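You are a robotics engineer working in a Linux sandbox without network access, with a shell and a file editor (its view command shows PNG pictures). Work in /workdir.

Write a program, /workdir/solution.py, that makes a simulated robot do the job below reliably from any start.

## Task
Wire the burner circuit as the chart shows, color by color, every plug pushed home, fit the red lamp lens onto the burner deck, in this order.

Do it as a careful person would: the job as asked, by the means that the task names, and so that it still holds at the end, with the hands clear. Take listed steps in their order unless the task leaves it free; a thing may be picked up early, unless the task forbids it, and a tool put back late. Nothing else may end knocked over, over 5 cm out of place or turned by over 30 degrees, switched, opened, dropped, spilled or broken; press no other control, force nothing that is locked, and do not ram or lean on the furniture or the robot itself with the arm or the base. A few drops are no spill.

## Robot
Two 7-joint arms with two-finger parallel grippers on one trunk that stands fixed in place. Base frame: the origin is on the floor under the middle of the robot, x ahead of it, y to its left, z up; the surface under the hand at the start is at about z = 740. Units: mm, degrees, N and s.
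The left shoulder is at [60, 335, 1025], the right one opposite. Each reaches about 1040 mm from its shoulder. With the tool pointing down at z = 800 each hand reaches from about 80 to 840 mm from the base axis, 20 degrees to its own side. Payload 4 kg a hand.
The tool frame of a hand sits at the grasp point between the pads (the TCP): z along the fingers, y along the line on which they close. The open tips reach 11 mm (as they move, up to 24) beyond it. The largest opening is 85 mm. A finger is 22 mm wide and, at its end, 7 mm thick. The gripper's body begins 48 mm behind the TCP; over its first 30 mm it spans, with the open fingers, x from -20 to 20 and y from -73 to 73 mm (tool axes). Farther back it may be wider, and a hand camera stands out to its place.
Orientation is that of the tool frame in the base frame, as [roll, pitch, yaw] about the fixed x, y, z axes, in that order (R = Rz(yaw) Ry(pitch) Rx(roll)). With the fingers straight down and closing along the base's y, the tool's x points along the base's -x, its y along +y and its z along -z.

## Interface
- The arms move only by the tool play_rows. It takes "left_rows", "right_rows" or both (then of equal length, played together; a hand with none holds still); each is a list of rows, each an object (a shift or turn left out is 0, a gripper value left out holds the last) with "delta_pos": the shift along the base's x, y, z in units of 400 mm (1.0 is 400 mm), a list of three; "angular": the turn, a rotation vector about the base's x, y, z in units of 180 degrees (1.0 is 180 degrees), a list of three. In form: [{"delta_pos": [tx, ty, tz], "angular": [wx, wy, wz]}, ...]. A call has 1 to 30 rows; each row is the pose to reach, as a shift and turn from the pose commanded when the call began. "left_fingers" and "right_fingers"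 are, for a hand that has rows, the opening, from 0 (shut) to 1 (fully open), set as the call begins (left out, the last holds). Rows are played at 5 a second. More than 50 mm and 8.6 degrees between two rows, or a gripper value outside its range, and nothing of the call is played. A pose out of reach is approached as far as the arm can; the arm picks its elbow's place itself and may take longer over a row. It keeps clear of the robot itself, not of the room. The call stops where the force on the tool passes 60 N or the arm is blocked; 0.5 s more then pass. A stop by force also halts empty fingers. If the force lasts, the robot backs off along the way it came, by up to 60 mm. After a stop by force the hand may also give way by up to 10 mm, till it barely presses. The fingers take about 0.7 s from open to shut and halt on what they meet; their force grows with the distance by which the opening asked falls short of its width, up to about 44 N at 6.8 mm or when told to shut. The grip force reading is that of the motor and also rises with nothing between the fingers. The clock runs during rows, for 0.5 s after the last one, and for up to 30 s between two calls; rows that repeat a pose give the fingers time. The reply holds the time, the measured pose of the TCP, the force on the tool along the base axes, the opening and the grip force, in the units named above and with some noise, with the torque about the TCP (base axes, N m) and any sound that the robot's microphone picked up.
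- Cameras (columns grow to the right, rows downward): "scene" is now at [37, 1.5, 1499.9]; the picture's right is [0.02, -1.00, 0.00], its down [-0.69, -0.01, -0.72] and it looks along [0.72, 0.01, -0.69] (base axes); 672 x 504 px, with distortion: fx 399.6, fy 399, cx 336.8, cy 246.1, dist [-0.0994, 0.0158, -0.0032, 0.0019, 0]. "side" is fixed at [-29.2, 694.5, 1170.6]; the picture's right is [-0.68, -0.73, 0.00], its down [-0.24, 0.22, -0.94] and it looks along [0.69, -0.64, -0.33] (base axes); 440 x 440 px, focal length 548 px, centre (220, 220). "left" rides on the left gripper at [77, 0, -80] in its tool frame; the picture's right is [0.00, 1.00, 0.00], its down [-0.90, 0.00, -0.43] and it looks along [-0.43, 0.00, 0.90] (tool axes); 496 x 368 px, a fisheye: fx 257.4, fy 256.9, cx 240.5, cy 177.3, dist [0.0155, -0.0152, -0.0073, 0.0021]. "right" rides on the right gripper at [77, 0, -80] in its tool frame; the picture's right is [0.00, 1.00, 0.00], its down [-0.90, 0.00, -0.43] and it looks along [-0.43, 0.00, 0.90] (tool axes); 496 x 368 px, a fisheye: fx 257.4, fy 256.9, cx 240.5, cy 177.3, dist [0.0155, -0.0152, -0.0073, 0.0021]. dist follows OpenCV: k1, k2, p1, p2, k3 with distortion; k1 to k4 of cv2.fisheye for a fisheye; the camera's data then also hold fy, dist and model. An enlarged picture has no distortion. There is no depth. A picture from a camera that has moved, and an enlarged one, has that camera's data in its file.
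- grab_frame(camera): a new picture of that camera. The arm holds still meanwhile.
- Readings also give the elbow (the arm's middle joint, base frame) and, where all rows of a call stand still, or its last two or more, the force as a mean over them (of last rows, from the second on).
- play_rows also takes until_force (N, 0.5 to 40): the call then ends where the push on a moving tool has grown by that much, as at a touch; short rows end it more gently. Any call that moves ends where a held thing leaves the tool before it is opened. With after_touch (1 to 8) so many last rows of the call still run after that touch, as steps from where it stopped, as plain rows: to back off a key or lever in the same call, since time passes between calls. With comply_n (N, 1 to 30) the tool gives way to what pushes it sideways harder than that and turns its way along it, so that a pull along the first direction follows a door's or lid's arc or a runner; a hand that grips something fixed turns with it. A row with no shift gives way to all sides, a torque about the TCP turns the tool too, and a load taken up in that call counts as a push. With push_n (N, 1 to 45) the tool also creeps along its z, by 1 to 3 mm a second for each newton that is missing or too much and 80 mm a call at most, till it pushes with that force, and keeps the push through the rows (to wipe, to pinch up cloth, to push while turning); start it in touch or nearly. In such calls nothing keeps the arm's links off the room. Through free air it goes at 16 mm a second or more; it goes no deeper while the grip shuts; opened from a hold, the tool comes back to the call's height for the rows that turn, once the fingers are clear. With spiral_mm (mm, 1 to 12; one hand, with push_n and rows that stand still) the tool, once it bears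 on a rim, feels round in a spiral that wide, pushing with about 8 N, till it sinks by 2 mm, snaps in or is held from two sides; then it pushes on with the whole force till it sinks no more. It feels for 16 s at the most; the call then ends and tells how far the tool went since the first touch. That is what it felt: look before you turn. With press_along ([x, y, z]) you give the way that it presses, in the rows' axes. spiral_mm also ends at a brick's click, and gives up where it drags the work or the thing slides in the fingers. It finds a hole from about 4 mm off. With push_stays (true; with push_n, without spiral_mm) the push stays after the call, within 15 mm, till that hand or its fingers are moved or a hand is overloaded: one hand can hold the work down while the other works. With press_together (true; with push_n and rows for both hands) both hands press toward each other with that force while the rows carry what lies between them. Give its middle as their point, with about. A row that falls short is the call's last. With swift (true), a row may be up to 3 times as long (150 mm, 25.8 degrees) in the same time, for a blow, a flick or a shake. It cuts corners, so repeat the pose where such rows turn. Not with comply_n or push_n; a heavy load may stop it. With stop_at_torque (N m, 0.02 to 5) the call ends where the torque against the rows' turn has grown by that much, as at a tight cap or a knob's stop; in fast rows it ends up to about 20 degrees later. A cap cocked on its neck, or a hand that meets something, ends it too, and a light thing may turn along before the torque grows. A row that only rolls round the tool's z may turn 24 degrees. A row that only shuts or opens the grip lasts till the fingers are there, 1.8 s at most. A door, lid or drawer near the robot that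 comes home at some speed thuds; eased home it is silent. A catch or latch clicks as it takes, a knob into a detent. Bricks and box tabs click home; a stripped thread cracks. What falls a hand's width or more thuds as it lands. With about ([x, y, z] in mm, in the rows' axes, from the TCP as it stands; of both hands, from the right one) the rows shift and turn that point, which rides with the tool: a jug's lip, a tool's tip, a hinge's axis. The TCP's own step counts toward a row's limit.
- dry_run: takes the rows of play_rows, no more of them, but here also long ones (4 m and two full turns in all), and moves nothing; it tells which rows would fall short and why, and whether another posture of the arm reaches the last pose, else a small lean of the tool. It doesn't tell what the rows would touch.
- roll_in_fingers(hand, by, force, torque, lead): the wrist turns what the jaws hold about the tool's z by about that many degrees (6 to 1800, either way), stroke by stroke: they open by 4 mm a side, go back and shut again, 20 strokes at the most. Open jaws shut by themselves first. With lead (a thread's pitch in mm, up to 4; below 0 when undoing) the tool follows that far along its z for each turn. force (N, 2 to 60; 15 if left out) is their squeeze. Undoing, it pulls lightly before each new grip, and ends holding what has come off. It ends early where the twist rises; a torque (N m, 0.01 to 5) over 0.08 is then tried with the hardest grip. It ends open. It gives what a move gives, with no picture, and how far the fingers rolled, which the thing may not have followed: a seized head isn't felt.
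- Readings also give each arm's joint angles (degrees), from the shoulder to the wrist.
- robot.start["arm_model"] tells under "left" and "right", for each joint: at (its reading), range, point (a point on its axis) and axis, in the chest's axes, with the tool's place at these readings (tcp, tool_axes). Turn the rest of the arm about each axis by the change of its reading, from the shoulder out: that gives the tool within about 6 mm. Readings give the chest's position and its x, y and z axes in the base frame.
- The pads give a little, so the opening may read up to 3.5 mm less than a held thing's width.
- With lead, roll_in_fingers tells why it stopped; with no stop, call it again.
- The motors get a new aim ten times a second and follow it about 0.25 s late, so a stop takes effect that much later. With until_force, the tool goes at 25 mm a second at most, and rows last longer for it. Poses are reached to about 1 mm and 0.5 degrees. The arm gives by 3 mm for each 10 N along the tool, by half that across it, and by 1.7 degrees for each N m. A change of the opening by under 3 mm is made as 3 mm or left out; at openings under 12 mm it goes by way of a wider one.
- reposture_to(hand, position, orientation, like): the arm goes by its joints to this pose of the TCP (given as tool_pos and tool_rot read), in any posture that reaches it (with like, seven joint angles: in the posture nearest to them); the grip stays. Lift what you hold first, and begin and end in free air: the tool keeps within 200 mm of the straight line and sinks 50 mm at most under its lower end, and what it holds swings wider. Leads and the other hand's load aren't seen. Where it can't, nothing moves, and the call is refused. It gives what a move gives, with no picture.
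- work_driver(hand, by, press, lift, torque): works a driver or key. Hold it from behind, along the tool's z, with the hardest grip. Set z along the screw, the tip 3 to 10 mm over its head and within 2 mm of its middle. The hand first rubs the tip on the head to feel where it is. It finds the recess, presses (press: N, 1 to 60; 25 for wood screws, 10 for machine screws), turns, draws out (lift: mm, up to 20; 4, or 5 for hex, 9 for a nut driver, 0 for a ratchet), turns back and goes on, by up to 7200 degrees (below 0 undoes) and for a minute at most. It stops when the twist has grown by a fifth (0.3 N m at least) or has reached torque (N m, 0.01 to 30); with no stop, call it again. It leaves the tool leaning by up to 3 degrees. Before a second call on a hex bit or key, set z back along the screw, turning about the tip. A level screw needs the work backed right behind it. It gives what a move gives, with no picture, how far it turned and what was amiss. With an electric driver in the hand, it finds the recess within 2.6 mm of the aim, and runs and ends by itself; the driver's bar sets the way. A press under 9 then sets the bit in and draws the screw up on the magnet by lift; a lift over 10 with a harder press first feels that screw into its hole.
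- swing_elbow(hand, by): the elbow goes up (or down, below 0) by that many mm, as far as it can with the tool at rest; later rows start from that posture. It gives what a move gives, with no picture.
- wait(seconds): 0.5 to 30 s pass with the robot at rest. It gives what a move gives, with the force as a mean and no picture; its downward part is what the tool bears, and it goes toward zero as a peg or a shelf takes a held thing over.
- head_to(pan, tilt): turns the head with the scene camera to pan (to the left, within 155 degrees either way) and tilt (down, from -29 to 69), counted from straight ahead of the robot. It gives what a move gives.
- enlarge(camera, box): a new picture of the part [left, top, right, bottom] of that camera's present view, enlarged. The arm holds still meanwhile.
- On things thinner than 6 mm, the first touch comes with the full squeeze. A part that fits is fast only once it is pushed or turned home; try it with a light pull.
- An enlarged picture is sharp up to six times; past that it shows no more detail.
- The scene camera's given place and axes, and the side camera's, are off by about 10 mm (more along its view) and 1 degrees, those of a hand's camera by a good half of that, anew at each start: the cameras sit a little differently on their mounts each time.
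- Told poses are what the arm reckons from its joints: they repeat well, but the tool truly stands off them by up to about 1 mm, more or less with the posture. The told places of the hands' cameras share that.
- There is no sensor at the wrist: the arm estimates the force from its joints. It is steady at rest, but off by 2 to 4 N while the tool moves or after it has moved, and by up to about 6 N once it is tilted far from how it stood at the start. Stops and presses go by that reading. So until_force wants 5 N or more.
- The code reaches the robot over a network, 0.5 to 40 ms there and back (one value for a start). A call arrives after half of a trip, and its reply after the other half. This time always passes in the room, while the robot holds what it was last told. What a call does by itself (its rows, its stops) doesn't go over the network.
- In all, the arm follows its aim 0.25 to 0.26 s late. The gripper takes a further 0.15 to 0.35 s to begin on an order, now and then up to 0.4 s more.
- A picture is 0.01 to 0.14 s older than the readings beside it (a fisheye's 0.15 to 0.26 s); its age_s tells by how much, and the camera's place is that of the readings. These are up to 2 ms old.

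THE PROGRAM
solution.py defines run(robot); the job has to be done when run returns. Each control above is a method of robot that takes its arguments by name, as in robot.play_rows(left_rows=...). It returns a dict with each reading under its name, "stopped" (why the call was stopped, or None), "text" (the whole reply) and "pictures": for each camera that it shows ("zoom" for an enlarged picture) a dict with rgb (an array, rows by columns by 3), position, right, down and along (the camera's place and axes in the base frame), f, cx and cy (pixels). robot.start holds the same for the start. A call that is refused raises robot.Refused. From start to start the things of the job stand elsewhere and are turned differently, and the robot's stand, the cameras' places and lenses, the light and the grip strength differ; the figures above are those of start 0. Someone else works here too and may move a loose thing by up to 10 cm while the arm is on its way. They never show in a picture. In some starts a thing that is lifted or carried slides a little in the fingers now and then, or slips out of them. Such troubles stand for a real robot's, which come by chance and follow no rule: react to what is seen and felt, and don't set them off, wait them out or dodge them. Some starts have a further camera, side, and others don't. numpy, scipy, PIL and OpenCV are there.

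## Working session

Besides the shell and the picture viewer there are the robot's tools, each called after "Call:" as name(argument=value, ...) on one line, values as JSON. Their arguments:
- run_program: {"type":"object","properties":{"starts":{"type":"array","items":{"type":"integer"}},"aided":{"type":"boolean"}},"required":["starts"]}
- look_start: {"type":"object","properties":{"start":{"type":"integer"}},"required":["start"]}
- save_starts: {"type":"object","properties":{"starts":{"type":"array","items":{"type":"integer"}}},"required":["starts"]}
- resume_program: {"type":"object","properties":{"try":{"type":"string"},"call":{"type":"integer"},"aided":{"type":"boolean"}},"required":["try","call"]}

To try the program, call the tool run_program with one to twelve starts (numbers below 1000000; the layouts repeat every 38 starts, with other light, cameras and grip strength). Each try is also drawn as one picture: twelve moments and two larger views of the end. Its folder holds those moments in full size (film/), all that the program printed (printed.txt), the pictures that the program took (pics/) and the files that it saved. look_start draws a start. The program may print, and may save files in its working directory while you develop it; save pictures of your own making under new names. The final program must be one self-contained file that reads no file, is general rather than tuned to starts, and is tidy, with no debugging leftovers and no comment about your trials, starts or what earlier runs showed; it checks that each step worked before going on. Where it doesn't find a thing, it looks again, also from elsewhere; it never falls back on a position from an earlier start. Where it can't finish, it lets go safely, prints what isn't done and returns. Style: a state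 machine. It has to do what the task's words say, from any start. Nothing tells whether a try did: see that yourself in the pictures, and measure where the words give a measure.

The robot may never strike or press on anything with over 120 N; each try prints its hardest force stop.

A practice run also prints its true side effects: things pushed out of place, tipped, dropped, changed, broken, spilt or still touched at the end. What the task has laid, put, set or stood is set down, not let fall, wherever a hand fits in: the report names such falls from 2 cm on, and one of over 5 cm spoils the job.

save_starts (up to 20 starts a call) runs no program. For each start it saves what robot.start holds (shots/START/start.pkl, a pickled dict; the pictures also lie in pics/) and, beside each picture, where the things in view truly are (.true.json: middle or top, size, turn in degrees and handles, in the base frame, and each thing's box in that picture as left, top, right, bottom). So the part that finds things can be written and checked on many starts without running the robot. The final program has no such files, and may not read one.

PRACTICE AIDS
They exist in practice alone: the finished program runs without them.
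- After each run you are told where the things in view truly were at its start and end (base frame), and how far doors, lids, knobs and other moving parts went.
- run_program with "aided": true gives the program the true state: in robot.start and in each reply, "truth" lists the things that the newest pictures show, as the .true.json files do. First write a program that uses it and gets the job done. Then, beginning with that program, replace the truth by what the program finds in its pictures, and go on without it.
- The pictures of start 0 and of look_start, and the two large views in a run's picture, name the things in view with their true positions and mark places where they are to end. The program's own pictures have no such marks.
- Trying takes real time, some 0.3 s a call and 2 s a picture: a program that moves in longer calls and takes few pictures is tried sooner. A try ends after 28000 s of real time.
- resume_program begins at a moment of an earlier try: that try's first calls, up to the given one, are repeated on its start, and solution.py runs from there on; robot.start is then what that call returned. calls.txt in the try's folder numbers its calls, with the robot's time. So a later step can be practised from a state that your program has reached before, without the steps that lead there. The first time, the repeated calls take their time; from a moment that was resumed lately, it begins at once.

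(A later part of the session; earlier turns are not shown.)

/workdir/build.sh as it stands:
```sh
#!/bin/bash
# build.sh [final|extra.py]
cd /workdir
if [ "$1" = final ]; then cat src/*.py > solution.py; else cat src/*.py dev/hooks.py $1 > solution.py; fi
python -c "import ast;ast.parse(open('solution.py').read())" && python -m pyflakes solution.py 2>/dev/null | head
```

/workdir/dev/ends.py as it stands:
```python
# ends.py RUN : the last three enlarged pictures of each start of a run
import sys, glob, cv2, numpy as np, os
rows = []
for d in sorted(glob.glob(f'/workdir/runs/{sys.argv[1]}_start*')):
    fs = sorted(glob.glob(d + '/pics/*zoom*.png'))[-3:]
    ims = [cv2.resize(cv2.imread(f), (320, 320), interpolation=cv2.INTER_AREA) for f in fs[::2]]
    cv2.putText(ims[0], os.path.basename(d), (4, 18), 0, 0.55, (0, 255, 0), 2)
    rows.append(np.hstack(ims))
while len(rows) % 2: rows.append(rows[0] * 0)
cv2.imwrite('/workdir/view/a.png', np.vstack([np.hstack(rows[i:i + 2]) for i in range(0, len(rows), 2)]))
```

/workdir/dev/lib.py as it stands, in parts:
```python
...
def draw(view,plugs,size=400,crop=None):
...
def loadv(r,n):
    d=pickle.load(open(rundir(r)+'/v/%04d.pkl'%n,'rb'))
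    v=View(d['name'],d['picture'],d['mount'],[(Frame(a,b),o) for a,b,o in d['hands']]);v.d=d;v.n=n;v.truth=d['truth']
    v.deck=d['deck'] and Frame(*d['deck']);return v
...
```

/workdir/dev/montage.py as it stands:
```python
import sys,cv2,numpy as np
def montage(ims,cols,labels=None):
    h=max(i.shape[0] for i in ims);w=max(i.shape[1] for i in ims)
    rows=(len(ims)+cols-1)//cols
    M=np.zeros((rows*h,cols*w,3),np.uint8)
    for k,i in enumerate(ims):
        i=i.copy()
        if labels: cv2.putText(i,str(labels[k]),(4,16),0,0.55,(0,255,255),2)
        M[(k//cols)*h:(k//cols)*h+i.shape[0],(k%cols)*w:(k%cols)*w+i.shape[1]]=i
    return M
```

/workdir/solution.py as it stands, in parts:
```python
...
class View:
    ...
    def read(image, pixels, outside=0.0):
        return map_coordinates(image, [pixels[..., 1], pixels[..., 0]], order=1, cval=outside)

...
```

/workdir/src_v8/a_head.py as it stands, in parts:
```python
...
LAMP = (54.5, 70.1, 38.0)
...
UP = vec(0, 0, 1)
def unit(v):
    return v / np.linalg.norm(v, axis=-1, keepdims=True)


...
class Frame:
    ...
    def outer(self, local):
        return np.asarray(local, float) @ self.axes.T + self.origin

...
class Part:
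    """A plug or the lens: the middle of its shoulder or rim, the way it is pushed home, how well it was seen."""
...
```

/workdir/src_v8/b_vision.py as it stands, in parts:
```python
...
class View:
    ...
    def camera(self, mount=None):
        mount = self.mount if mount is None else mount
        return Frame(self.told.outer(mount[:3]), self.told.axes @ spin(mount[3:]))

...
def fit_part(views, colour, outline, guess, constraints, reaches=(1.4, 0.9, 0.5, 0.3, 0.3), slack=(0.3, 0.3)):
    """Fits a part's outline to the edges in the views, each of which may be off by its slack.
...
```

Call:
run_program(starts=[114027,50,6], aided=true)

```text
start 114027: the program ran to its end; ended at 925 s after 638 calls; force stops 0; side effects: none; picture: runs/045_start114027/film.png
truly, at the start (base frame, mm): black wire middle [693.0, 322.0, 743.0]; black bullet plug middle [676.0, 232.0, 745.0], turned 178.0 degrees; black bullet plug middle [720.0, 235.0, 745.0], turned 9.0 degrees; red wire middle [619.0, 380.0, 743.0]; red bullet plug middle [599.0, 291.0, 745.0], turned 177.0 degrees; red bullet plug middle [643.0, 292.0, 745.0], turned 12.0 degrees; orange wire middle [429.0, 248.0, 743.0]; orange bullet plug middle [428.0, 157.0, 745.0], turned 20.0 degrees; orange bullet plug middle [471.0, 167.0, 745.0], turned 16.0 degrees; yellow wire middle [680.0, -342.0, 743.0]; yellow bullet plug middle [699.0, -252.0, 745.0], turned -22.0 degrees; yellow bullet plug middle [739.0, -271.0, 745.0], turned -22.0 degrees; blue wire middle [455.0, -271.0, 743.0]; blue bullet plug middle [472.0, -181.0, 745.0], turned 140.0 degrees; blue bullet plug middle [512.0, -199.0, 745.0], turned -13.0 degrees; burner deck middle [648.0, -5.0, 764.0], turned -90.0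 degrees
truly, at the end (base frame, mm): black wire middle [666.0, 130.0, 872.0]; black bullet plug middle [648.0, 81.0, 791.0], turned -177.0 degrees; black bullet plug middle [674.0, 145.0, 787.0], turned 172.0 degrees; red wire middle [628.0, 132.0, 872.0]; red bullet plug middle [614.0, 81.0, 791.0], turned -175.0 degrees; red bullet plug middle [628.0, 145.0, 787.0], turned 173.0 degrees; orange wire middle [704.0, 70.0, 807.0]; orange bullet plug middle [648.0, 53.0, 791.0], turned -117.0 degrees; orange bullet plug middle [707.0, 27.0, 787.0], turned 111.0 degrees; yellow wire middle [697.0, 2.0, 807.0]; yellow bullet plug middle [669.0, -33.0, 787.0], turned 1.0 degrees; yellow bullet plug middle [648.0, 25.0, 791.0], turned 104.0 degrees; blue wire middle [667.0, 11.0, 827.0]; blue bullet plug middle [635.0, -33.0, 787.0], turned -5.0 degrees; blue bullet plug middle [614.0, 25.0, 791.0], turned 105.0 degrees; burner deck middle [648.0, -5.0, 764.0], turned -90.0 degrees

start 50: the program ran to its end; ended at 864 s after 609 calls; force stops 0; side effects: none; picture: runs/045_start50/film.png
truly, at the start (base frame, mm): black wire middle [672.0, 404.0, 743.0]; black bullet plug middle [667.0, 313.0, 745.0], turned -175.0 degrees; black bullet plug middle [711.0, 321.0, 745.0], turned 16.0 degrees; red wire middle [586.0, 366.0, 743.0]; red bullet plug middle [574.0, 275.0, 745.0], turned -177.0 degrees; red bullet plug middle [618.0, 280.0, 745.0], turned 16.0 degrees; orange wire middle [480.0, 277.0, 743.0]; orange bullet plug middle [423.0, 206.0, 745.0], turned -18.0 degrees; orange bullet plug middle [463.0, 188.0, 745.0], turned -22.0 degrees; yellow wire middle [620.0, -306.0, 743.0]; yellow bullet plug middle [655.0, -222.0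, 745.0], turned -33.0 degrees; yellow bullet plug middle [691.0, -248.0, 745.0], turned -32.0 degrees; blue wire middle [510.0, -259.0, 743.0]; blue bullet plug middle [442.0, -197.0, 745.0], turned -162.0 degrees; blue bullet plug middle [478.0, -173.0, 745.0], turned 45.0 degrees; burner deck middle [598.0, 45.0, 764.0], turned -90.0 degrees
truly, at the end (base frame, mm): black wire middle [645.0, 152.0, 803.0]; black bullet plug middle [624.0, 195.0, 787.0], turned -171.0 degrees; black bullet plug middle [598.0, 131.0, 791.0], turned 110.0 degrees; red wire middle [610.0, 160.0, 814.0]; red bullet plug middle [578.0, 195.0, 787.0], turned -166.0 degrees; red bullet plug middle [564.0, 131.0, 791.0], turned 109.0 degrees; orange wire middle [654.0, 121.0, 804.0]; orange bullet plug middle [598.0, 103.0, 791.0], turned -119.0 degrees; orange bullet plug middle [657.0, 77.0, 787.0], turned 111.0 degrees; yellow wire middle [651.0, 58.0, 825.0]; yellow bullet plug middle [619.0, 17.0, 787.0], turned -4.0 degrees; yellow bullet plug middle [598.0, 75.0, 791.0], turned 109.0 degrees; blue wire middle [617.0, 61.0, 828.0]; blue bullet plug middle [585.0, 17.0, 787.0], turned -7.0 degrees; blue bullet plug middle [564.0, 75.0, 791.0], turned 105.0 degrees; burner deck middle [598.0, 45.0, 764.0], turned -90.0 degrees

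start 6: the program ran to its end; ended at 885 s after 626 calls; force stops 0; side effects: none; picture: runs/045_start6/film.png
truly, at the start (base frame, mm): black wire middle [765.0, 312.0, 743.0]; black bullet plug middle [717.0, 234.0, 745.0], turned 157.0 degrees; black bullet plug middle [759.0, 221.0, 745.0], turned -12.0 degrees; red wire middle [659.0, 245.0, 743.0]; red bullet plug middle [588.0, 188.0, 745.0], turned 139.0 degrees; red bullet plug middle [622.0, 161.0, 745.0], turned -28.0 degrees; orange wire middle [510.0, 267.0, 743.0]; orange bullet plug middle [501.0, 177.0, 745.0], turned 15.0 degrees; orange bullet plug middle [545.0, 183.0, 745.0], turned 11.0 degrees; yellow wire middle [758.0, -398.0, 743.0]; yellow bullet plug middle [770.0, -307.0, 745.0], turned -18.0 degrees; yellow bullet plug middle [811.0, -323.0, 745.0], turned -17.0 degrees; blue wire middle [611.0, -389.0, 743.0]; blue bullet plug middle [567.0, -308.0, 745.0], turned 179.0 degrees; blue bullet plug middle [610.0, -297.0, 745.0], turned 26.0 degrees; burner deck middle [648.0, -55.0, 764.0], turned -90.0 degrees
truly, at the end (base frame, mm): black wire middle [694.0, 52.0, 804.0]; black bullet plug middle [674.0, 95.0, 787.0], turned -176.0 degrees; black bullet plug middle [648.0, 31.0, 791.0], turned 113.0 degrees; red wire middle [659.0, 49.0, 811.0]; red bullet plug middle [628.0, 95.0, 787.0], turned -165.0 degrees; red bullet plug middle [614.0, 31.0, 791.0], turned 109.0 degrees; orange wire middle [695.0, 32.0, 840.0]; orange bullet plug middle [707.0, -23.0, 787.0], turned -173.0 degrees; orange bullet plug middle [648.0, 3.0, 791.0], turned -145.0 degrees; yellow wire middle [700.0, -43.0, 824.0]; yellow bullet plug middle [669.0, -83.0, 787.0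], turned 3.0 degrees; yellow bullet plug middle [648.0, -25.0, 791.0], turned 101.0 degrees; blue wire middle [667.0, -42.0, 831.0]; blue bullet plug middle [635.0, -83.0, 787.0], turned -8.0 degrees; blue bullet plug middle [614.0, -25.0, 791.0], turned 106.0 degrees; burner deck middle [648.0, -55.0, 764.0], turned -90.0 degrees
```

```bash
cd /workdir && ./build.sh final; cp solution.py dev/solution_046.py; python dev/y2.py | grep "^045"; grep -c spiral runs/045_*/log.txt; grep TROUBLE runs/045_*/log.txt; for d in runs/045_*; do sed -n '/== fit_lens/,$p' $d/log.txt | grep -E "fit_part|push_n" | cut -c1-135; echo; done
```

```text
045_start114027 r lens y -1.4 plugs y -0.6 | first z 10.7 y -1.8 | end y -2.2
045_start50 r lens y 1.5 plugs y 0.5 | first z 0.8 y 1.9 | end y 2.3
045_start6 l lens y 0.9 plugs y 0.3 | first z 1.7 y 1.2 | end y 1.9
runs/045_start114027/log.txt:4
runs/045_start50/log.txt:1
runs/045_start6/log.txt:1
   > fit_part 0.3s [606, 607] [682.6  66.6 948.9] tilt 1.0 az 300 s0.87
   > fit_part 0.1s [617] [702.7  66.6 800.2] tilt 0.7 az 114 s1.07
  #618 884s play R[697.8  64.1 818.8] F[-2. -1.  7.] w15.6 sw70 REL[ 0.4  1.8 10.7] {'push_n': 7}  
  #619 888s play R[694.8  63.3 808.9] F[-0.  0. -0.] w15.6 sw69 REL[-2.2  1.2  0.9] {'push_n': 9, 'spiral_mm': 3} {'the right tool went
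  #620 890s play R[694.5  63.2 808.2] F[-0.  1. 18.] w15.6 sw68 REL[-1.9  1.4  0.3] {'push_n': 18}  
  #621 892s play R[694.2  63.6 804. ] F[-2.  2. 27.] w15.6 sw67 REL[-1.9  1.8 -3.8] {'push_n': 28} {'heard': 'snap'} 
  #622 895s play R[694.2  63.7 803.9] F[-2.  1. 27.] w15.6 sw67 REL[-1.8  1.8 -3.9] {'push_n': 28}  
  #623 897s play R[694.6  63.7 804.1] F[-2.  1.  2.] w15.6 sw67 REL[-2.3  1.6 -3.9] {'push_n': 2}  

   > fit_part 0.2s [580, 581] [632.7 113.5 945.6] tilt 0.8 az 146 s0.92
   > fit_part 0.1s [591] [653.5 114.2 798.9] tilt 0.7 az 282 s0.84
  #592 830s play R[646.5 114.4 809.5] F[2. 1. 5.] w16.0 sw70 REL[ 0.5 -1.8  0.8] {'push_n': 7}  
  #593 832s play R[646.3 114.1 808.4] F[-1. -2. 18.] w16.0 sw70 REL[ 0.7 -1.9 -0.2] {'push_n': 18} {'heard': 'snap'} 
  #594 834s play R[646.3 114.  808.4] F[-0. -1. 18.] w16.0 sw70 REL[ 0.7 -2.  -0.2] {'push_n': 18}  
  #595 837s play R[646.7 114.3 808.5] F[ 1. -2.  1.] w16.0 sw70 REL[ 0.7 -1.9 -0.2] {'push_n': 2}  

   > fit_part 0.2s [596, 597] [682.6  15.1 947.7] tilt 0.4 az 33 s0.94
   > fit_part 0.1s [607] [702.6  14.7 800. ] tilt 0.3 az 263 s0.94
  #608 848s play L[695.6  16.9 809.7] F[-0. -0.  6.] w15.6 sw78 REL[-0.3 -1.2  1.7] {'push_n': 7}  
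  #609 851s play L[695.2  17.1 809.4] F[ 0. -0. 17.] w15.6 sw78 REL[-0.3 -1.1  1.5] {'push_n': 18}  
  #610 853s play L[694.9  16.5 808.3] F[-1. -0. 28.] w15.6 sw77 REL[-0.4 -1.8  0.4] {'push_n': 28} {'heard': 'snap'} 
  #611 855s play L[695.   16.5 808.1] F[ 1. -1. 27.] w15.6 sw77 REL[-0.3 -1.8  0.2] {'push_n': 28}  
  #612 858s play L[695.8  16.6 808.2] F[ 2. -3.  3.] w15.6 sw77 REL[-0.2 -1.5  0.2] {'push_n': 2}  
```

```bash
cd /workdir && cat > dev/l8.py <<'E'
import sys; sys.path.insert(0,'/workdir/dev')
from lib import *
import os
ims=[]
for d in sorted(glob.glob('/workdir/runs/04[1245]_start*')):
    r=os.path.basename(d); ns=[int(f[:4]) for f in sorted(os.listdir(d+'/v'))[-3:]]; vs=[loadv(r,n) for n in ns]
    g=Part(vs[0].deck.outer(LAMP),-UP); out=[]
    for v in vs[1:]:
        f=fit_part([v],'red',lens_outline,g,lambda f:np.concatenate([(f.axis+UP)/0.005,[(f.face-g.face)@unit((g.face-v.camera().origin)*[1,1,0])/0.05]]),(2,1.2,.6,.3),(0.01,))
        out.append('%s dz %.1f s%.2f'%(v.name,f.face[2]-g.face[2],f.score))
        if r[:3] in('044','045'): g.lens=1; ims.append(draw(v,[g],330,18))
    print(r,out)
cv2.imwrite('view/a.png',montage(ims,4))
E
python dev/l8.py
```

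```text
041_start102624 ['left dz 1.0 s0.77', 'right dz 0.1 s0.85']
041_start79818 ['left dz 0.2 s0.75', 'right dz -0.2 s0.98']
042_start102624 ['left dz 0.8 s0.65', 'right dz 0.4 s1.00']
042_start28 ['left dz -0.4 s0.67', 'right dz 0.4 s0.79']
042_start33 ['left dz 0.3 s0.58', 'right dz 0.0 s0.85']
042_start79818 ['left dz 0.2 s0.77', 'right dz 0.0 s1.00']
044_start114027 ['left dz 0.0 s0.79', 'right dz 0.7 s0.85']
045_start114027 ['left dz -0.6 s0.85', 'right dz 1.1 s0.87']
045_start50 ['left dz -0.0 s0.69', 'right dz 0.0 s0.83']
045_start6 ['left dz 1.1 s0.67', 'right dz 0.7 s0.69']
```

View /workdir/view/a.png

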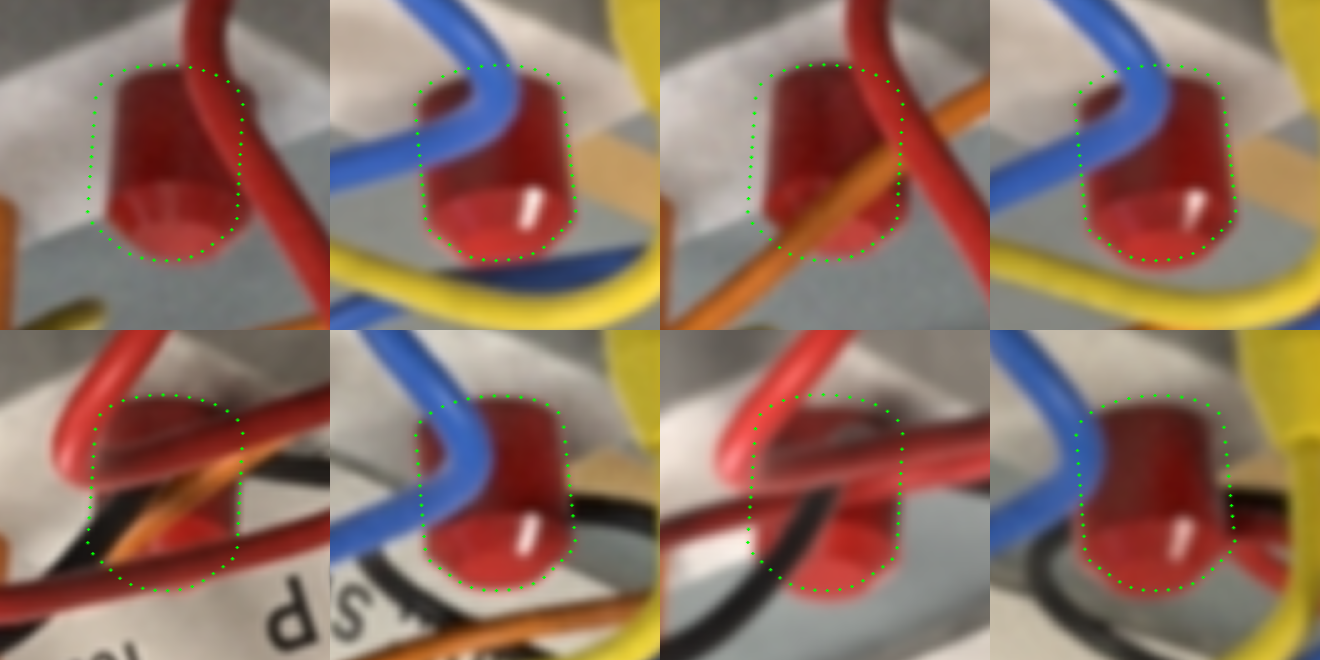

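```bash
cd /workdir && cmp solution.py dev/solution_046.py && wc -l solution.py && python -c "import ast;ast.parse(open('solution.py').read())" && ls
```

```text
1920 solution.py
build.sh
dev
pics
runs
shots
solution.py
src
src_v1
src_v2
src_v3
src_v4
src_v5
src_v6
src_v7
src_v8
start0
view
```

Call:
run_program(starts=[152037,155807,159608,163400,167202,171004,174806,178610,182412,186215,190017,193819])

```text
start 152037: the program ran to its end; ended at 895 s after 635 calls; force stops 0; side effects: none; picture: runs/046_start152037/film.png
truly, at the start (base frame, mm): black wire middle [697.0, 453.0, 743.0]; black bullet plug middle [711.0, 362.0, 745.0], turned -163.0 degrees; black bullet plug middle [751.0, 379.0, 745.0], turned 28.0 degrees; red wire middle [620.0, 483.0, 743.0]; red bullet plug middle [625.0, 392.0, 745.0], turned -168.0 degrees; red bullet plug middle [667.0, 405.0, 745.0], turned 26.0 degrees; orange wire middle [484.0, 334.0, 743.0]; orange bullet plug middle [482.0, 242.0, 745.0], turned 20.0 degrees; orange bullet plug middle [525.0, 252.0, 745.0], turned 16.0 degrees; yellow wire middle [669.0, -266.0, 743.0]; yellow bullet plug middle [682.0, -175.0, 745.0], turned -19.0 degrees; yellow bullet plug middle [723.0, -192.0, 745.0], turned -18.0 degrees; blue wire middle [590.0, -293.0, 743.0]; blue bullet plug middle [557.0, -207.0, 745.0], turned 172.0 degrees; blue bullet plug middle [601.0, -202.0, 745.0], turned 18.0 degrees; burner deck middle [648.0, 95.0, 764.0], turned -90.0 degrees
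truly, at the end (base frame, mm): black wire middle [701.0, 224.0, 816.0]; black bullet plug middle [648.0, 181.0, 791.0], turned 175.0 degrees; black bullet plug middle [674.0, 245.0, 787.0], turned 179.0 degrees; red wire middle [666.0, 193.0, 818.0]; red bullet plug middle [628.0, 245.0, 787.0], turned -165.0 degrees; red bullet plug middle [614.0, 181.0, 791.0], turned 107.0 degrees; orange wire middle [695.0, 162.0, 799.0]; orange bullet plug middle [648.0, 153.0, 791.0], turned -156.0 degrees; orange bullet plug middle [707.0, 127.0, 787.0], turned 111.0 degrees; yellow wire middle [699.0, 103.0, 851.0]; yellow bullet plug middle [648.0, 125.0, 791.0], turned 45.0 degrees; yellow bullet plug middle [669.0, 67.0, 787.0], turned 4.0 degrees; blue wire middle [667.0, 102.0, 820.0]; blue bullet plug middle [635.0, 67.0, 787.0], turned -6.0 degrees; blue bullet plug middle [614.0, 125.0, 791.0], turned 104.0 degrees; burner deck middle [648.0, 95.0, 764.0], turned -90.0 degrees
the orange plug lies badly in the fingers

start 155807: the program ran to its end; ended at 865 s after 621 calls; force stops 0; side effects: none; picture: runs/046_start155807/film.png
truly, at the start (base frame, mm): black wire middle [703.0, 424.0, 743.0]; black bullet plug middle [727.0, 336.0, 745.0], turned -152.0 degrees; black bullet plug middle [766.0, 357.0, 745.0], turned 33.0 degrees; red wire middle [610.0, 475.0, 744.0]; red bullet plug middle [642.0, 397.0, 746.0], turned -176.0 degrees; red bullet plug middle [671.0, 404.0, 745.0], turned -151.0 degrees; orange wire middle [553.0, 460.0, 744.0]; orange bullet plug middle [540.0, 365.0, 745.0], turned 5.0 degrees; orange bullet plug middle [583.0, 378.0, 745.0], turned -175.0 degrees; yellow wire middle [701.0, -284.0,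 743.0]; yellow bullet plug middle [675.0, -196.0, 745.0], turned 6.0 degrees; yellow bullet plug middle [719.0, -194.0, 745.0], turned 6.0 degrees; blue wire middle [498.0, -196.0, 743.0]; blue bullet plug middle [525.0, -109.0, 745.0], turned 133.0 degrees; blue bullet plug middle [562.0, -131.0, 745.0], turned -20.0 degrees; burner deck middle [648.0, 95.0, 764.0], turned -90.0 degrees
truly, at the end (base frame, mm): black wire middle [693.0, 202.0, 803.0]; black bullet plug middle [674.0, 245.0, 787.0], turned -176.0 degrees; black bullet plug middle [648.0, 181.0, 791.0], turned 114.0 degrees; red wire middle [625.0, 232.0, 872.0]; red bullet plug middle [614.0, 181.0, 791.0], turned 179.0 degrees; red bullet plug middle [628.0, 245.0, 787.0], turned -174.0 degrees; orange wire middle [710.0, 168.0, 803.0]; orange bullet plug middle [648.0, 153.0, 791.0], turned -122.0 degrees; orange bullet plug middle [707.0, 127.0, 787.0], turned 113.0 degrees; yellow wire middle [701.0, 106.0, 819.0]; yellow bullet plug middle [669.0, 67.0, 787.0], turned -1.0 degrees; yellow bullet plug middle [648.0, 125.0, 791.0], turned 108.0 degrees; blue wire middle [667.0, 111.0, 828.0]; blue bullet plug middle [635.0, 67.0, 787.0], turned -6.0 degrees; blue bullet plug middle [614.0, 125.0, 791.0], turned 104.0 degrees; burner deck middle [648.0, 95.0, 764.0], turned -90.0 degrees

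start 159608: the program ran to its end; ended at 890 s after 615 calls; force stops 0; side effects: none; picture: runs/046_start159608/film.png
truly, at the start (base frame, mm): black wire middle [630.0, 341.0, 743.0]; black bullet plug middle [605.0, 253.0, 745.0], turned 173.0 degrees; black bullet plug middle [649.0, 251.0, 745.0], turned 3.0 degrees; red wire middle [458.0, 382.0, 743.0]; red bullet plug middle [441.0, 293.0, 745.0], turned 180.0 degrees; red bullet plug middle [485.0, 295.0, 745.0], turned 13.0 degrees; orange wire middle [298.0, 339.0, 743.0]; orange bullet plug middle [303.0, 248.0, 745.0], turned 23.0 degrees; orange bullet plug middle [345.0, 261.0, 745.0], turned 19.0 degrees; yellow wire middle [547.0, -266.0, 743.0]; yellow bullet plug middle [527.0, -177.0, 745.0], turned 2.0 degrees; yellow bullet plug middle [571.0, -178.0, 745.0], turned 3.0 degrees; blue wire middle [416.0, -280.0, 743.0]; blue bullet plug middle [450.0, -195.0, 745.0], turned 128.0 degrees; blue bullet plug middle [486.0, -221.0, 745.0], turned -25.0 degrees; burner deck middle [498.0, 45.0, 764.0], turned -90.0 degrees
truly, at the end (base frame, mm): black wire middle [505.0, 191.0, 855.0]; black bullet plug middle [498.0, 131.0, 791.0], turned -180.0 degrees; black bullet plug middle [524.0, 195.0, 787.0], turned -135.0 degrees; red wire middle [462.0, 181.0, 872.0]; red bullet plug middle [464.0, 131.0, 791.0], turned -167.0 degrees; red bullet plug middle [478.0, 195.0, 787.0], turned -133.0 degrees; orange wire middle [554.0, 118.0, 807.0]; orange bullet plug middle [498.0, 103.0, 791.0], turned -124.0 degrees; orange bullet plug middle [557.0, 77.0, 787.0], turned 112.0 degrees; yellow wire middle [553.0, 54.0, 841.0]; yellow bullet plug middle [498.0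, 75.0, 791.0], turned 40.0 degrees; yellow bullet plug middle [519.0, 17.0, 787.0], turned 17.0 degrees; blue wire middle [517.0, 56.0, 848.0]; blue bullet plug middle [464.0, 75.0, 791.0], turned 42.0 degrees; blue bullet plug middle [485.0, 17.0, 787.0], turned -3.0 degrees; burner deck middle [498.0, 45.0, 764.0], turned -90.0 degrees

start 163400: the program ran to its end; ended at 912 s after 646 calls; force stops 0; side effects: none; picture: runs/046_start163400/film.png
truly, at the start (base frame, mm): black wire middle [825.0, 325.0, 743.0]; black bullet plug middle [777.0, 247.0, 745.0], turned 157.0 degrees; black bullet plug middle [819.0, 234.0, 745.0], turned -12.0 degrees; red wire middle [657.0, 303.0, 743.0]; red bullet plug middle [639.0, 214.0, 745.0], turned 179.0 degrees; red bullet plug middle [683.0, 216.0, 745.0], turned 12.0 degrees; orange wire middle [503.0, 259.0, 743.0]; orange bullet plug middle [437.0, 197.0, 745.0], turned -26.0 degrees; orange bullet plug middle [474.0, 173.0, 745.0], turned -30.0 degrees; yellow wire middle [729.0, -335.0, 743.0]; yellow bullet plug middle [690.0, -252.0, 745.0], turned 15.0 degrees; yellow bullet plug middle [733.0, -243.0, 745.0], turned 15.0 degrees; blue wire middle [611.0, -397.0, 743.0]; blue bullet plug middle [578.0, -312.0, 745.0], turned 171.0 degrees; blue bullet plug middle [622.0, -306.0, 745.0], turned 19.0 degrees; burner deck middle [648.0, -5.0, 764.0], turned -90.0 degrees
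truly, at the end (base frame, mm): black wire middle [693.0, 102.0, 803.0]; black bullet plug middle [674.0, 145.0, 787.0], turned -177.0 degrees; black bullet plug middle [648.0, 81.0, 791.0], turned 111.0 degrees; red wire middle [628.0, 130.0, 872.0]; red bullet plug middle [614.0, 81.0, 791.0], turned -179.0 degrees; red bullet plug middle [628.0, 145.0, 787.0], turned -176.0 degrees; orange wire middle [711.0, 68.0, 801.0]; orange bullet plug middle [648.0, 53.0, 791.0], turned -119.0 degrees; orange bullet plug middle [707.0, 27.0, 787.0], turned 112.0 degrees; yellow wire middle [700.0, 5.0, 819.0]; yellow bullet plug middle [669.0, -33.0, 787.0], turned 2.0 degrees; yellow bullet plug middle [648.0, 25.0, 791.0], turned 106.0 degrees; blue wire middle [667.0, 11.0, 827.0]; blue bullet plug middle [635.0, -33.0, 787.0], turned -7.0 degrees; blue bullet plug middle [614.0, 25.0, 791.0], turned 104.0 degrees; burner deck middle [648.0, -5.0, 764.0], turned -90.0 degrees
the lens has moved in the fingers

start 167202: the program ran to its end; ended at 884 s after 629 calls; force stops 0; side effects: none; picture: runs/046_start167202/film.png
truly, at the start (base frame, mm): black wire middle [661.0, 382.0, 743.0]; black bullet plug middle [689.0, 295.0, 745.0], turned 32.0 degrees; black bullet plug middle [726.0, 319.0, 745.0], turned -149.0 degrees; red wire middle [619.0, 412.0, 744.0]; red bullet plug middle [557.0, 344.0, 745.0], turned -30.0 degrees; red bullet plug middle [596.0, 325.0, 746.0], turned -11.0 degrees; orange wire middle [396.0, 269.0, 743.0]; orange bullet plug middle [393.0, 178.0, 745.0], turned 19.0 degrees; orange bullet plug middle [436.0, 187.0, 745.0], turned 15.0 degrees; yellow wire middle [671.0, -334.0, 743.0]; yellow bullet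 plug middle [645.0, -246.0, 745.0], turned 6.0 degrees; yellow bullet plug middle [689.0, -244.0, 745.0], turned 6.0 degrees; blue wire middle [437.0, -301.0, 743.0]; blue bullet plug middle [452.0, -210.0, 745.0], turned 140.0 degrees; blue bullet plug middle [493.0, -228.0, 745.0], turned -12.0 degrees; burner deck middle [598.0, 45.0, 764.0], turned -90.0 degrees
truly, at the end (base frame, mm): black wire middle [643.0, 152.0, 803.0]; black bullet plug middle [624.0, 195.0, 787.0], turned -179.0 degrees; black bullet plug middle [598.0, 131.0, 791.0], turned 112.0 degrees; red wire middle [609.0, 160.0, 812.0]; red bullet plug middle [578.0, 195.0, 787.0], turned -167.0 degrees; red bullet plug middle [564.0, 131.0, 791.0], turned 109.0 degrees; orange wire middle [653.0, 120.0, 805.0]; orange bullet plug middle [598.0, 103.0, 791.0], turned -121.0 degrees; orange bullet plug middle [657.0, 77.0, 787.0], turned 111.0 degrees; yellow wire middle [648.0, 53.0, 811.0]; yellow bullet plug middle [619.0, 17.0, 787.0], turned 0.0 degrees; yellow bullet plug middle [598.0, 75.0, 791.0], turned 109.0 degrees; blue wire middle [617.0, 57.0, 846.0]; blue bullet plug middle [564.0, 75.0, 791.0], turned 40.0 degrees; blue bullet plug middle [585.0, 17.0, 787.0], turned 1.0 degrees; burner deck middle [598.0, 45.0, 764.0], turned -90.0 degrees
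the yellow plug has moved in the fingers

start 171004: the program ran to its end; ended at 847 s after 617 calls; force stops 0; side effects: none; picture: runs/046_start171004/film.png
truly, at the start (base frame, mm): black wire middle [740.0, 323.0, 743.0]; black bullet plug middle [723.0, 233.0, 745.0], turned 177.0 degrees; black bullet plug middle [767.0, 235.0, 745.0], turned 8.0 degrees; red wire middle [627.0, 381.0, 744.0]; red bullet plug middle [644.0, 289.0, 746.0], turned 166.0 degrees; red bullet plug middle [681.0, 311.0, 745.0], turned -159.0 degrees; orange wire middle [639.0, 313.0, 743.0]; orange bullet plug middle [620.0, 224.0, 745.0], turned 3.0 degrees; orange bullet plug middle [665.0, 225.0, 745.0], turned 4.0 degrees; yellow wire middle [722.0, -328.0, 743.0]; yellow bullet plug middle [701.0, -238.0, 745.0], turned 3.0 degrees; yellow bullet plug middle [745.0, -239.0, 745.0], turned 4.0 degrees; blue wire middle [638.0, -390.0, 743.0]; blue bullet plug middle [598.0, -308.0, 745.0], turned 176.0 degrees; blue bullet plug middle [641.0, -299.0, 745.0], turned 23.0 degrees; burner deck middle [648.0, -5.0, 764.0], turned -90.0 degrees
truly, at the end (base frame, mm): black wire middle [694.0, 103.0, 802.0]; black bullet plug middle [674.0, 145.0, 787.0], turned -175.0 degrees; black bullet plug middle [648.0, 81.0, 791.0], turned 116.0 degrees; red wire middle [661.0, 110.0, 816.0]; red bullet plug middle [628.0, 145.0, 787.0], turned -159.0 degrees; red bullet plug middle [614.0, 81.0, 791.0], turned 105.0 degrees; orange wire middle [705.0, 71.0, 804.0]; orange bullet plug middle [648.0, 53.0, 791.0], turned -120.0 degrees; orange bullet plug middle [707.0, 27.0, 787.0], turned 111.0 degrees; yellow wire middle [700.0, 4.0, 851.0];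 yellow bullet plug middle [648.0, 25.0, 791.0], turned 41.0 degrees; yellow bullet plug middle [669.0, -33.0, 787.0], turned 9.0 degrees; blue wire middle [667.0, 2.0, 819.0]; blue bullet plug middle [635.0, -33.0, 787.0], turned -5.0 degrees; blue bullet plug middle [614.0, 25.0, 791.0], turned 104.0 degrees; burner deck middle [648.0, -5.0, 764.0], turned -90.0 degrees

start 174806: the program ran to its end; ended at 867 s after 617 calls; force stops 0; side effects: none; picture: runs/046_start174806/film.png
truly, at the start (base frame, mm): black wire middle [765.0, 312.0, 743.0]; black bullet plug middle [717.0, 234.0, 745.0], turned 157.0 degrees; black bullet plug middle [759.0, 221.0, 745.0], turned -12.0 degrees; red wire middle [659.0, 245.0, 743.0]; red bullet plug middle [587.0, 188.0, 745.0], turned 139.0 degrees; red bullet plug middle [622.0, 161.0, 745.0], turned -28.0 degrees; orange wire middle [510.0, 268.0, 743.0]; orange bullet plug middle [501.0, 177.0, 745.0], turned 15.0 degrees; orange bullet plug middle [545.0, 183.0, 745.0], turned 11.0 degrees; yellow wire middle [759.0, -398.0, 743.0]; yellow bullet plug middle [771.0, -307.0, 745.0], turned -18.0 degrees; yellow bullet plug middle [811.0, -323.0, 745.0], turned -17.0 degrees; blue wire middle [611.0, -388.0, 743.0]; blue bullet plug middle [567.0, -308.0, 745.0], turned 179.0 degrees; blue bullet plug middle [610.0, -297.0, 745.0], turned 26.0 degrees; burner deck middle [648.0, -55.0, 764.0], turned -90.0 degrees
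truly, at the end (base frame, mm): black wire middle [695.0, 52.0, 803.0]; black bullet plug middle [674.0, 95.0, 787.0], turned -175.0 degrees; black bullet plug middle [648.0, 31.0, 791.0], turned 112.0 degrees; red wire middle [659.0, 60.0, 812.0]; red bullet plug middle [628.0, 95.0, 787.0], turned -167.0 degrees; red bullet plug middle [614.0, 31.0, 791.0], turned 110.0 degrees; orange wire middle [703.0, 20.0, 806.0]; orange bullet plug middle [648.0, 3.0, 791.0], turned -121.0 degrees; orange bullet plug middle [707.0, -23.0, 787.0], turned 111.0 degrees; yellow wire middle [700.0, -43.0, 822.0]; yellow bullet plug middle [669.0, -83.0, 787.0], turned 6.0 degrees; yellow bullet plug middle [648.0, -25.0, 791.0], turned 101.0 degrees; blue wire middle [661.0, -47.0, 857.0]; blue bullet plug middle [614.0, -25.0, 791.0], turned 40.0 degrees; blue bullet plug middle [635.0, -83.0, 787.0], turned 5.0 degrees; burner deck middle [648.0, -55.0, 764.0], turned -90.0 degrees

start 178610: the program ran to its end; ended at 878 s after 625 calls; force stops 0; side effects: none; picture: runs/046_start178610/film.png
truly, at the start (base frame, mm): black wire middle [759.0, 251.0, 743.0]; black bullet plug middle [758.0, 159.0, 745.0], turned -173.0 degrees; black bullet plug middle [800.0, 169.0, 745.0], turned 18.0 degrees; red wire middle [616.0, 318.0, 743.0]; red bullet plug middle [647.0, 233.0, 745.0], turned -150.0 degrees; red bullet plug middle [684.0, 257.0, 745.0], turned 44.0 degrees; orange wire middle [518.0, 394.0, 743.0]; orange bullet plug middle [514.0, 302.0, 745.0], turned 19.0 degrees; orange bullet plug middle [558.0, 311.0, 745.0], turned 15.0 degrees; yellow wire middle [720.0, -349.0, 743.0]; yellow bullet plug middle [693.0, -261.0, 745.0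], turned 7.0 degrees; yellow bullet plug middle [737.0, -259.0, 745.0], turned 7.0 degrees; blue wire middle [504.0, -338.0, 743.0]; blue bullet plug middle [521.0, -248.0, 745.0], turned 139.0 degrees; blue bullet plug middle [561.0, -267.0, 745.0], turned -14.0 degrees; burner deck middle [648.0, -5.0, 764.0], turned -90.0 degrees
truly, at the end (base frame, mm): black wire middle [662.0, 131.0, 872.0]; black bullet plug middle [648.0, 81.0, 791.0], turned 173.0 degrees; black bullet plug middle [674.0, 145.0, 787.0], turned -173.0 degrees; red wire middle [626.0, 131.0, 872.0]; red bullet plug middle [614.0, 81.0, 791.0], turned 178.0 degrees; red bullet plug middle [628.0, 145.0, 787.0], turned -177.0 degrees; orange wire middle [704.0, 69.0, 808.0]; orange bullet plug middle [648.0, 53.0, 791.0], turned -122.0 degrees; orange bullet plug middle [707.0, 27.0, 787.0], turned 111.0 degrees; yellow wire middle [697.0, 3.0, 809.0]; yellow bullet plug middle [669.0, -33.0, 787.0], turned 2.0 degrees; yellow bullet plug middle [648.0, 25.0, 791.0], turned 103.0 degrees; blue wire middle [667.0, 8.0, 845.0]; blue bullet plug middle [614.0, 25.0, 791.0], turned 39.0 degrees; blue bullet plug middle [635.0, -33.0, 787.0], turned 13.0 degrees; burner deck middle [648.0, -5.0, 764.0], turned -90.0 degrees

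start 182412: the program ran to its end; ended at 849 s after 615 calls; force stops 0; side effects: none; picture: runs/046_start182412/film.png
truly, at the start (base frame, mm): black wire middle [672.0, 404.0, 743.0]; black bullet plug middle [668.0, 313.0, 745.0], turned -175.0 degrees; black bullet plug middle [711.0, 321.0, 745.0], turned 16.0 degrees; red wire middle [586.0, 366.0, 743.0]; red bullet plug middle [575.0, 275.0, 745.0], turned -177.0 degrees; red bullet plug middle [618.0, 280.0, 745.0], turned 16.0 degrees; orange wire middle [481.0, 277.0, 743.0]; orange bullet plug middle [423.0, 206.0, 745.0], turned -18.0 degrees; orange bullet plug middle [463.0, 187.0, 745.0], turned -22.0 degrees; yellow wire middle [620.0, -307.0, 743.0]; yellow bullet plug middle [655.0, -222.0, 745.0], turned -33.0 degrees; yellow bullet plug middle [691.0, -248.0, 745.0], turned -32.0 degrees; blue wire middle [510.0, -259.0, 743.0]; blue bullet plug middle [442.0, -198.0, 745.0], turned -162.0 degrees; blue bullet plug middle [478.0, -173.0, 745.0], turned 45.0 degrees; burner deck middle [598.0, 45.0, 764.0], turned -90.0 degrees
truly, at the end (base frame, mm): black wire middle [645.0, 152.0, 803.0]; black bullet plug middle [624.0, 195.0, 787.0], turned -172.0 degrees; black bullet plug middle [598.0, 131.0, 791.0], turned 110.0 degrees; red wire middle [610.0, 159.0, 815.0]; red bullet plug middle [578.0, 195.0, 787.0], turned -166.0 degrees; red bullet plug middle [564.0, 131.0, 791.0], turned 110.0 degrees; orange wire middle [655.0, 121.0, 804.0]; orange bullet plug middle [598.0, 103.0, 791.0], turned -120.0 degrees; orange bullet plug middle [657.0, 77.0, 787.0], turned 111.0 degrees; yellow wire middle [654.0, 55.0, 839.0]; yellow bullet plug middle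 [598.0, 75.0, 791.0], turned 42.0 degrees; yellow bullet plug middle [619.0, 17.0, 787.0], turned 5.0 degrees; blue wire middle [616.0, 57.0, 848.0]; blue bullet plug middle [564.0, 75.0, 791.0], turned 41.0 degrees; blue bullet plug middle [585.0, 17.0, 787.0], turned 8.0 degrees; burner deck middle [598.0, 45.0, 764.0], turned -90.0 degrees

start 186215: the program ran to its end; ended at 849 s after 612 calls; force stops 0; side effects: none; picture: runs/046_start186215/film.png
truly, at the start (base frame, mm): black wire middle [835.0, 359.0, 743.0]; black bullet plug middle [774.0, 290.0, 745.0], turned 147.0 degrees; black bullet plug middle [813.0, 270.0, 745.0], turned -22.0 degrees; red wire middle [457.0, 201.0, 743.0]; red bullet plug middle [481.0, 113.0, 745.0], turned -155.0 degrees; red bullet plug middle [519.0, 134.0, 745.0], turned 39.0 degrees; orange wire middle [470.0, 365.0, 743.0]; orange bullet plug middle [490.0, 276.0, 745.0], turned 33.0 degrees; orange bullet plug middle [529.0, 296.0, 745.0], turned 30.0 degrees; yellow wire middle [747.0, -320.0, 743.0]; yellow bullet plug middle [694.0, -245.0, 745.0], turned 25.0 degrees; yellow bullet plug middle [735.0, -229.0, 745.0], turned 25.0 degrees; blue wire middle [475.0, -222.0, 743.0]; blue bullet plug middle [500.0, -134.0, 745.0], turned 134.0 degrees; blue bullet plug middle [538.0, -156.0, 745.0], turned -19.0 degrees; burner deck middle [648.0, -5.0, 764.0], turned -90.0 degrees
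truly, at the end (base frame, mm): black wire middle [695.0, 102.0, 801.0]; black bullet plug middle [674.0, 145.0, 787.0], turned -174.0 degrees; black bullet plug middle [648.0, 81.0, 791.0], turned 112.0 degrees; red wire middle [660.0, 109.0, 815.0]; red bullet plug middle [628.0, 145.0, 787.0], turned -166.0 degrees; red bullet plug middle [614.0, 81.0, 791.0], turned 110.0 degrees; orange wire middle [696.0, 83.0, 836.0]; orange bullet plug middle [707.0, 27.0, 787.0], turned -177.0 degrees; orange bullet plug middle [648.0, 53.0, 791.0], turned -143.0 degrees; yellow wire middle [701.0, 3.0, 847.0]; yellow bullet plug middle [648.0, 25.0, 791.0], turned 42.0 degrees; yellow bullet plug middle [669.0, -33.0, 787.0], turned 6.0 degrees; blue wire middle [667.0, 2.0, 819.0]; blue bullet plug middle [635.0, -33.0, 787.0], turned -5.0 degrees; blue bullet plug middle [614.0, 25.0, 791.0], turned 103.0 degrees; burner deck middle [648.0, -5.0, 764.0], turned -90.0 degrees

start 190017: the program ran to its end; ended at 830 s after 611 calls; force stops 0; side effects: none; picture: runs/046_start190017/film.png
truly, at the start (base frame, mm): black wire middle [816.0, 212.0, 743.0]; black bullet plug middle [760.0, 139.0, 745.0], turned 151.0 degrees; black bullet plug middle [801.0, 122.0, 745.0], turned -18.0 degrees; red wire middle [675.0, 355.0, 743.0]; red bullet plug middle [642.0, 270.0, 745.0], turned 169.0 degrees; red bullet plug middle [686.0, 264.0, 745.0], turned 2.0 degrees; orange wire middle [455.0, 279.0, 743.0]; orange bullet plug middle [461.0, 188.0, 745.0], turned 25.0 degrees; orange bullet plug middle [503.0, 201.0, 745.0], turned 21.0 degrees; yellow wire middle [798.0, -281.0, 743.0]; yellow bullet plug middle [751.0, -202.0, 745.0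], turned 18.0 degrees; yellow bullet plug middle [793.0, -189.0, 745.0], turned 21.0 degrees; blue wire middle [579.0, -361.0, 743.0]; blue bullet plug middle [609.0, -274.0, 745.0], turned 131.0 degrees; blue bullet plug middle [646.0, -299.0, 745.0], turned -22.0 degrees; burner deck middle [648.0, -5.0, 764.0], turned -90.0 degrees
truly, at the end (base frame, mm): black wire middle [672.0, 134.0, 866.0]; black bullet plug middle [648.0, 81.0, 791.0], turned 172.0 degrees; black bullet plug middle [674.0, 145.0, 787.0], turned -163.0 degrees; red wire middle [657.0, 96.0, 823.0]; red bullet plug middle [628.0, 145.0, 787.0], turned -166.0 degrees; red bullet plug middle [614.0, 81.0, 791.0], turned 109.0 degrees; orange wire middle [702.0, 64.0, 801.0]; orange bullet plug middle [648.0, 53.0, 791.0], turned -120.0 degrees; orange bullet plug middle [707.0, 27.0, 787.0], turned 110.0 degrees; yellow wire middle [704.0, 3.0, 842.0]; yellow bullet plug middle [648.0, 25.0, 791.0], turned 46.0 degrees; yellow bullet plug middle [669.0, -33.0, 787.0], turned -9.0 degrees; blue wire middle [667.0, 8.0, 846.0]; blue bullet plug middle [614.0, 25.0, 791.0], turned 40.0 degrees; blue bullet plug middle [635.0, -33.0, 787.0], turned 12.0 degrees; burner deck middle [648.0, -5.0, 764.0], turned -90.0 degrees

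start 193819: the program ran to its end; ended at 869 s after 614 calls; force stops 0; side effects: none; picture: runs/046_start193819/film.png
truly, at the start (base frame, mm): black wire middle [671.0, 376.0, 743.0]; black bullet plug middle [640.0, 289.0, 745.0], turned 168.0 degrees; black bullet plug middle [684.0, 285.0, 745.0], turned -1.0 degrees; red wire middle [575.0, 395.0, 743.0]; red bullet plug middle [563.0, 305.0, 745.0], turned -177.0 degrees; red bullet plug middle [606.0, 309.0, 745.0], turned 16.0 degrees; orange wire middle [449.0, 360.0, 743.0]; orange bullet plug middle [393.0, 288.0, 745.0], turned -17.0 degrees; orange bullet plug middle [433.0, 270.0, 745.0], turned -21.0 degrees; yellow wire middle [704.0, -264.0, 743.0]; yellow bullet plug middle [694.0, -173.0, 745.0], turned -4.0 degrees; yellow bullet plug middle [738.0, -179.0, 745.0], turned -4.0 degrees; blue wire middle [577.0, -351.0, 743.0]; blue bullet plug middle [561.0, -261.0, 745.0], turned 160.0 degrees; blue bullet plug middle [605.0, -264.0, 745.0], turned 8.0 degrees; burner deck middle [598.0, 45.0, 764.0], turned -90.0 degrees
truly, at the end (base frame, mm): black wire middle [644.0, 152.0, 803.0]; black bullet plug middle [624.0, 195.0, 787.0], turned -172.0 degrees; black bullet plug middle [598.0, 131.0, 791.0], turned 110.0 degrees; red wire middle [611.0, 158.0, 817.0]; red bullet plug middle [578.0, 195.0, 787.0], turned -166.0 degrees; red bullet plug middle [564.0, 131.0, 791.0], turned 109.0 degrees; orange wire middle [654.0, 119.0, 807.0]; orange bullet plug middle [598.0, 103.0, 791.0], turned -122.0 degrees; orange bullet plug middle [657.0, 77.0, 787.0], turned 112.0 degrees; yellow wire middle [650.0, 55.0, 820.0]; yellow bullet plug middle [619.0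, 17.0, 787.0], turned 3.0 degrees; yellow bullet plug middle [598.0, 75.0, 791.0], turned 105.0 degrees; blue wire middle [617.0, 61.0, 828.0]; blue bullet plug middle [585.0, 17.0, 787.0], turned -5.0 degrees; blue bullet plug middle [564.0, 75.0, 791.0], turned 104.0 degrees; burner deck middle [598.0, 45.0, 764.0], turned -90.0 degrees
```

```bash
cd /workdir && python dev/ends.py 046 && python dev/seat.py 046; for d in runs/046_start*; do echo "$d: $(cat $d/printed.txt | tr '\n' '|')"; done
```

```text
046_start152037 switch L2 [0.14, 0.14] supply L2 [0.07, 0.01] H2 [-0.01, 0.18]
046_start155807 switch L2 [-0.14, 0.33] supply L2 [-0.01, -0.01] H2 [0.07, 0.25]
046_start159608 switch L2 [-0.35, 0.27] supply L2 [0.03, -0.07] H2 [0.12, 0.24]
046_start163400 switch L2 [-0.03, 0.03] supply L2 [-0.0, -0.09] H2 [-0.01, 0.1]
046_start167202 switch L2 [-0.08, 0.16] supply L2 [0.03, 0.02] H2 [0.01, 0.21]
046_start171004 switch L2 [0.04, 0.09] supply L2 [0.04, -0.07] H2 [0.03, 0.14]
046_start174806 switch L2 [-0.03, 0.23] supply L2 [-0.01, -0.01] H2 [0.08, 0.19]
046_start178610 switch L2 [-0.02, 0.32] supply L2 [0.02, 0.06] H2 [0.07, 0.24]
046_start182412 switch L2 [-0.03, 0.16] supply L2 [0.02, 0.0] H2 [0.03, 0.21]
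046_start186215 switch L2 [0.05, 0.04] supply L2 [0.04, -0.06] H2 [0.09, 0.18]
046_start190017 switch L2 [0.1, 0.18] supply L2 [0.05, -0.01] H2 [0.03, 0.18]
046_start193819 switch L2 [0.07, 0.0] supply L2 [0.0, -0.09] H2 [0.01, 0.1]
runs/046_start152037: the orange plug lies badly in the fingers|
runs/046_start155807: 
runs/046_start159608: 
runs/046_start163400: the lens has moved in the fingers|
runs/046_start167202: the yellow plug has moved in the fingers|
runs/046_start171004: 
runs/046_start174806: 
runs/046_start178610: 
runs/046_start182412: 
runs/046_start186215: 
runs/046_start190017: 
runs/046_start193819: 
```

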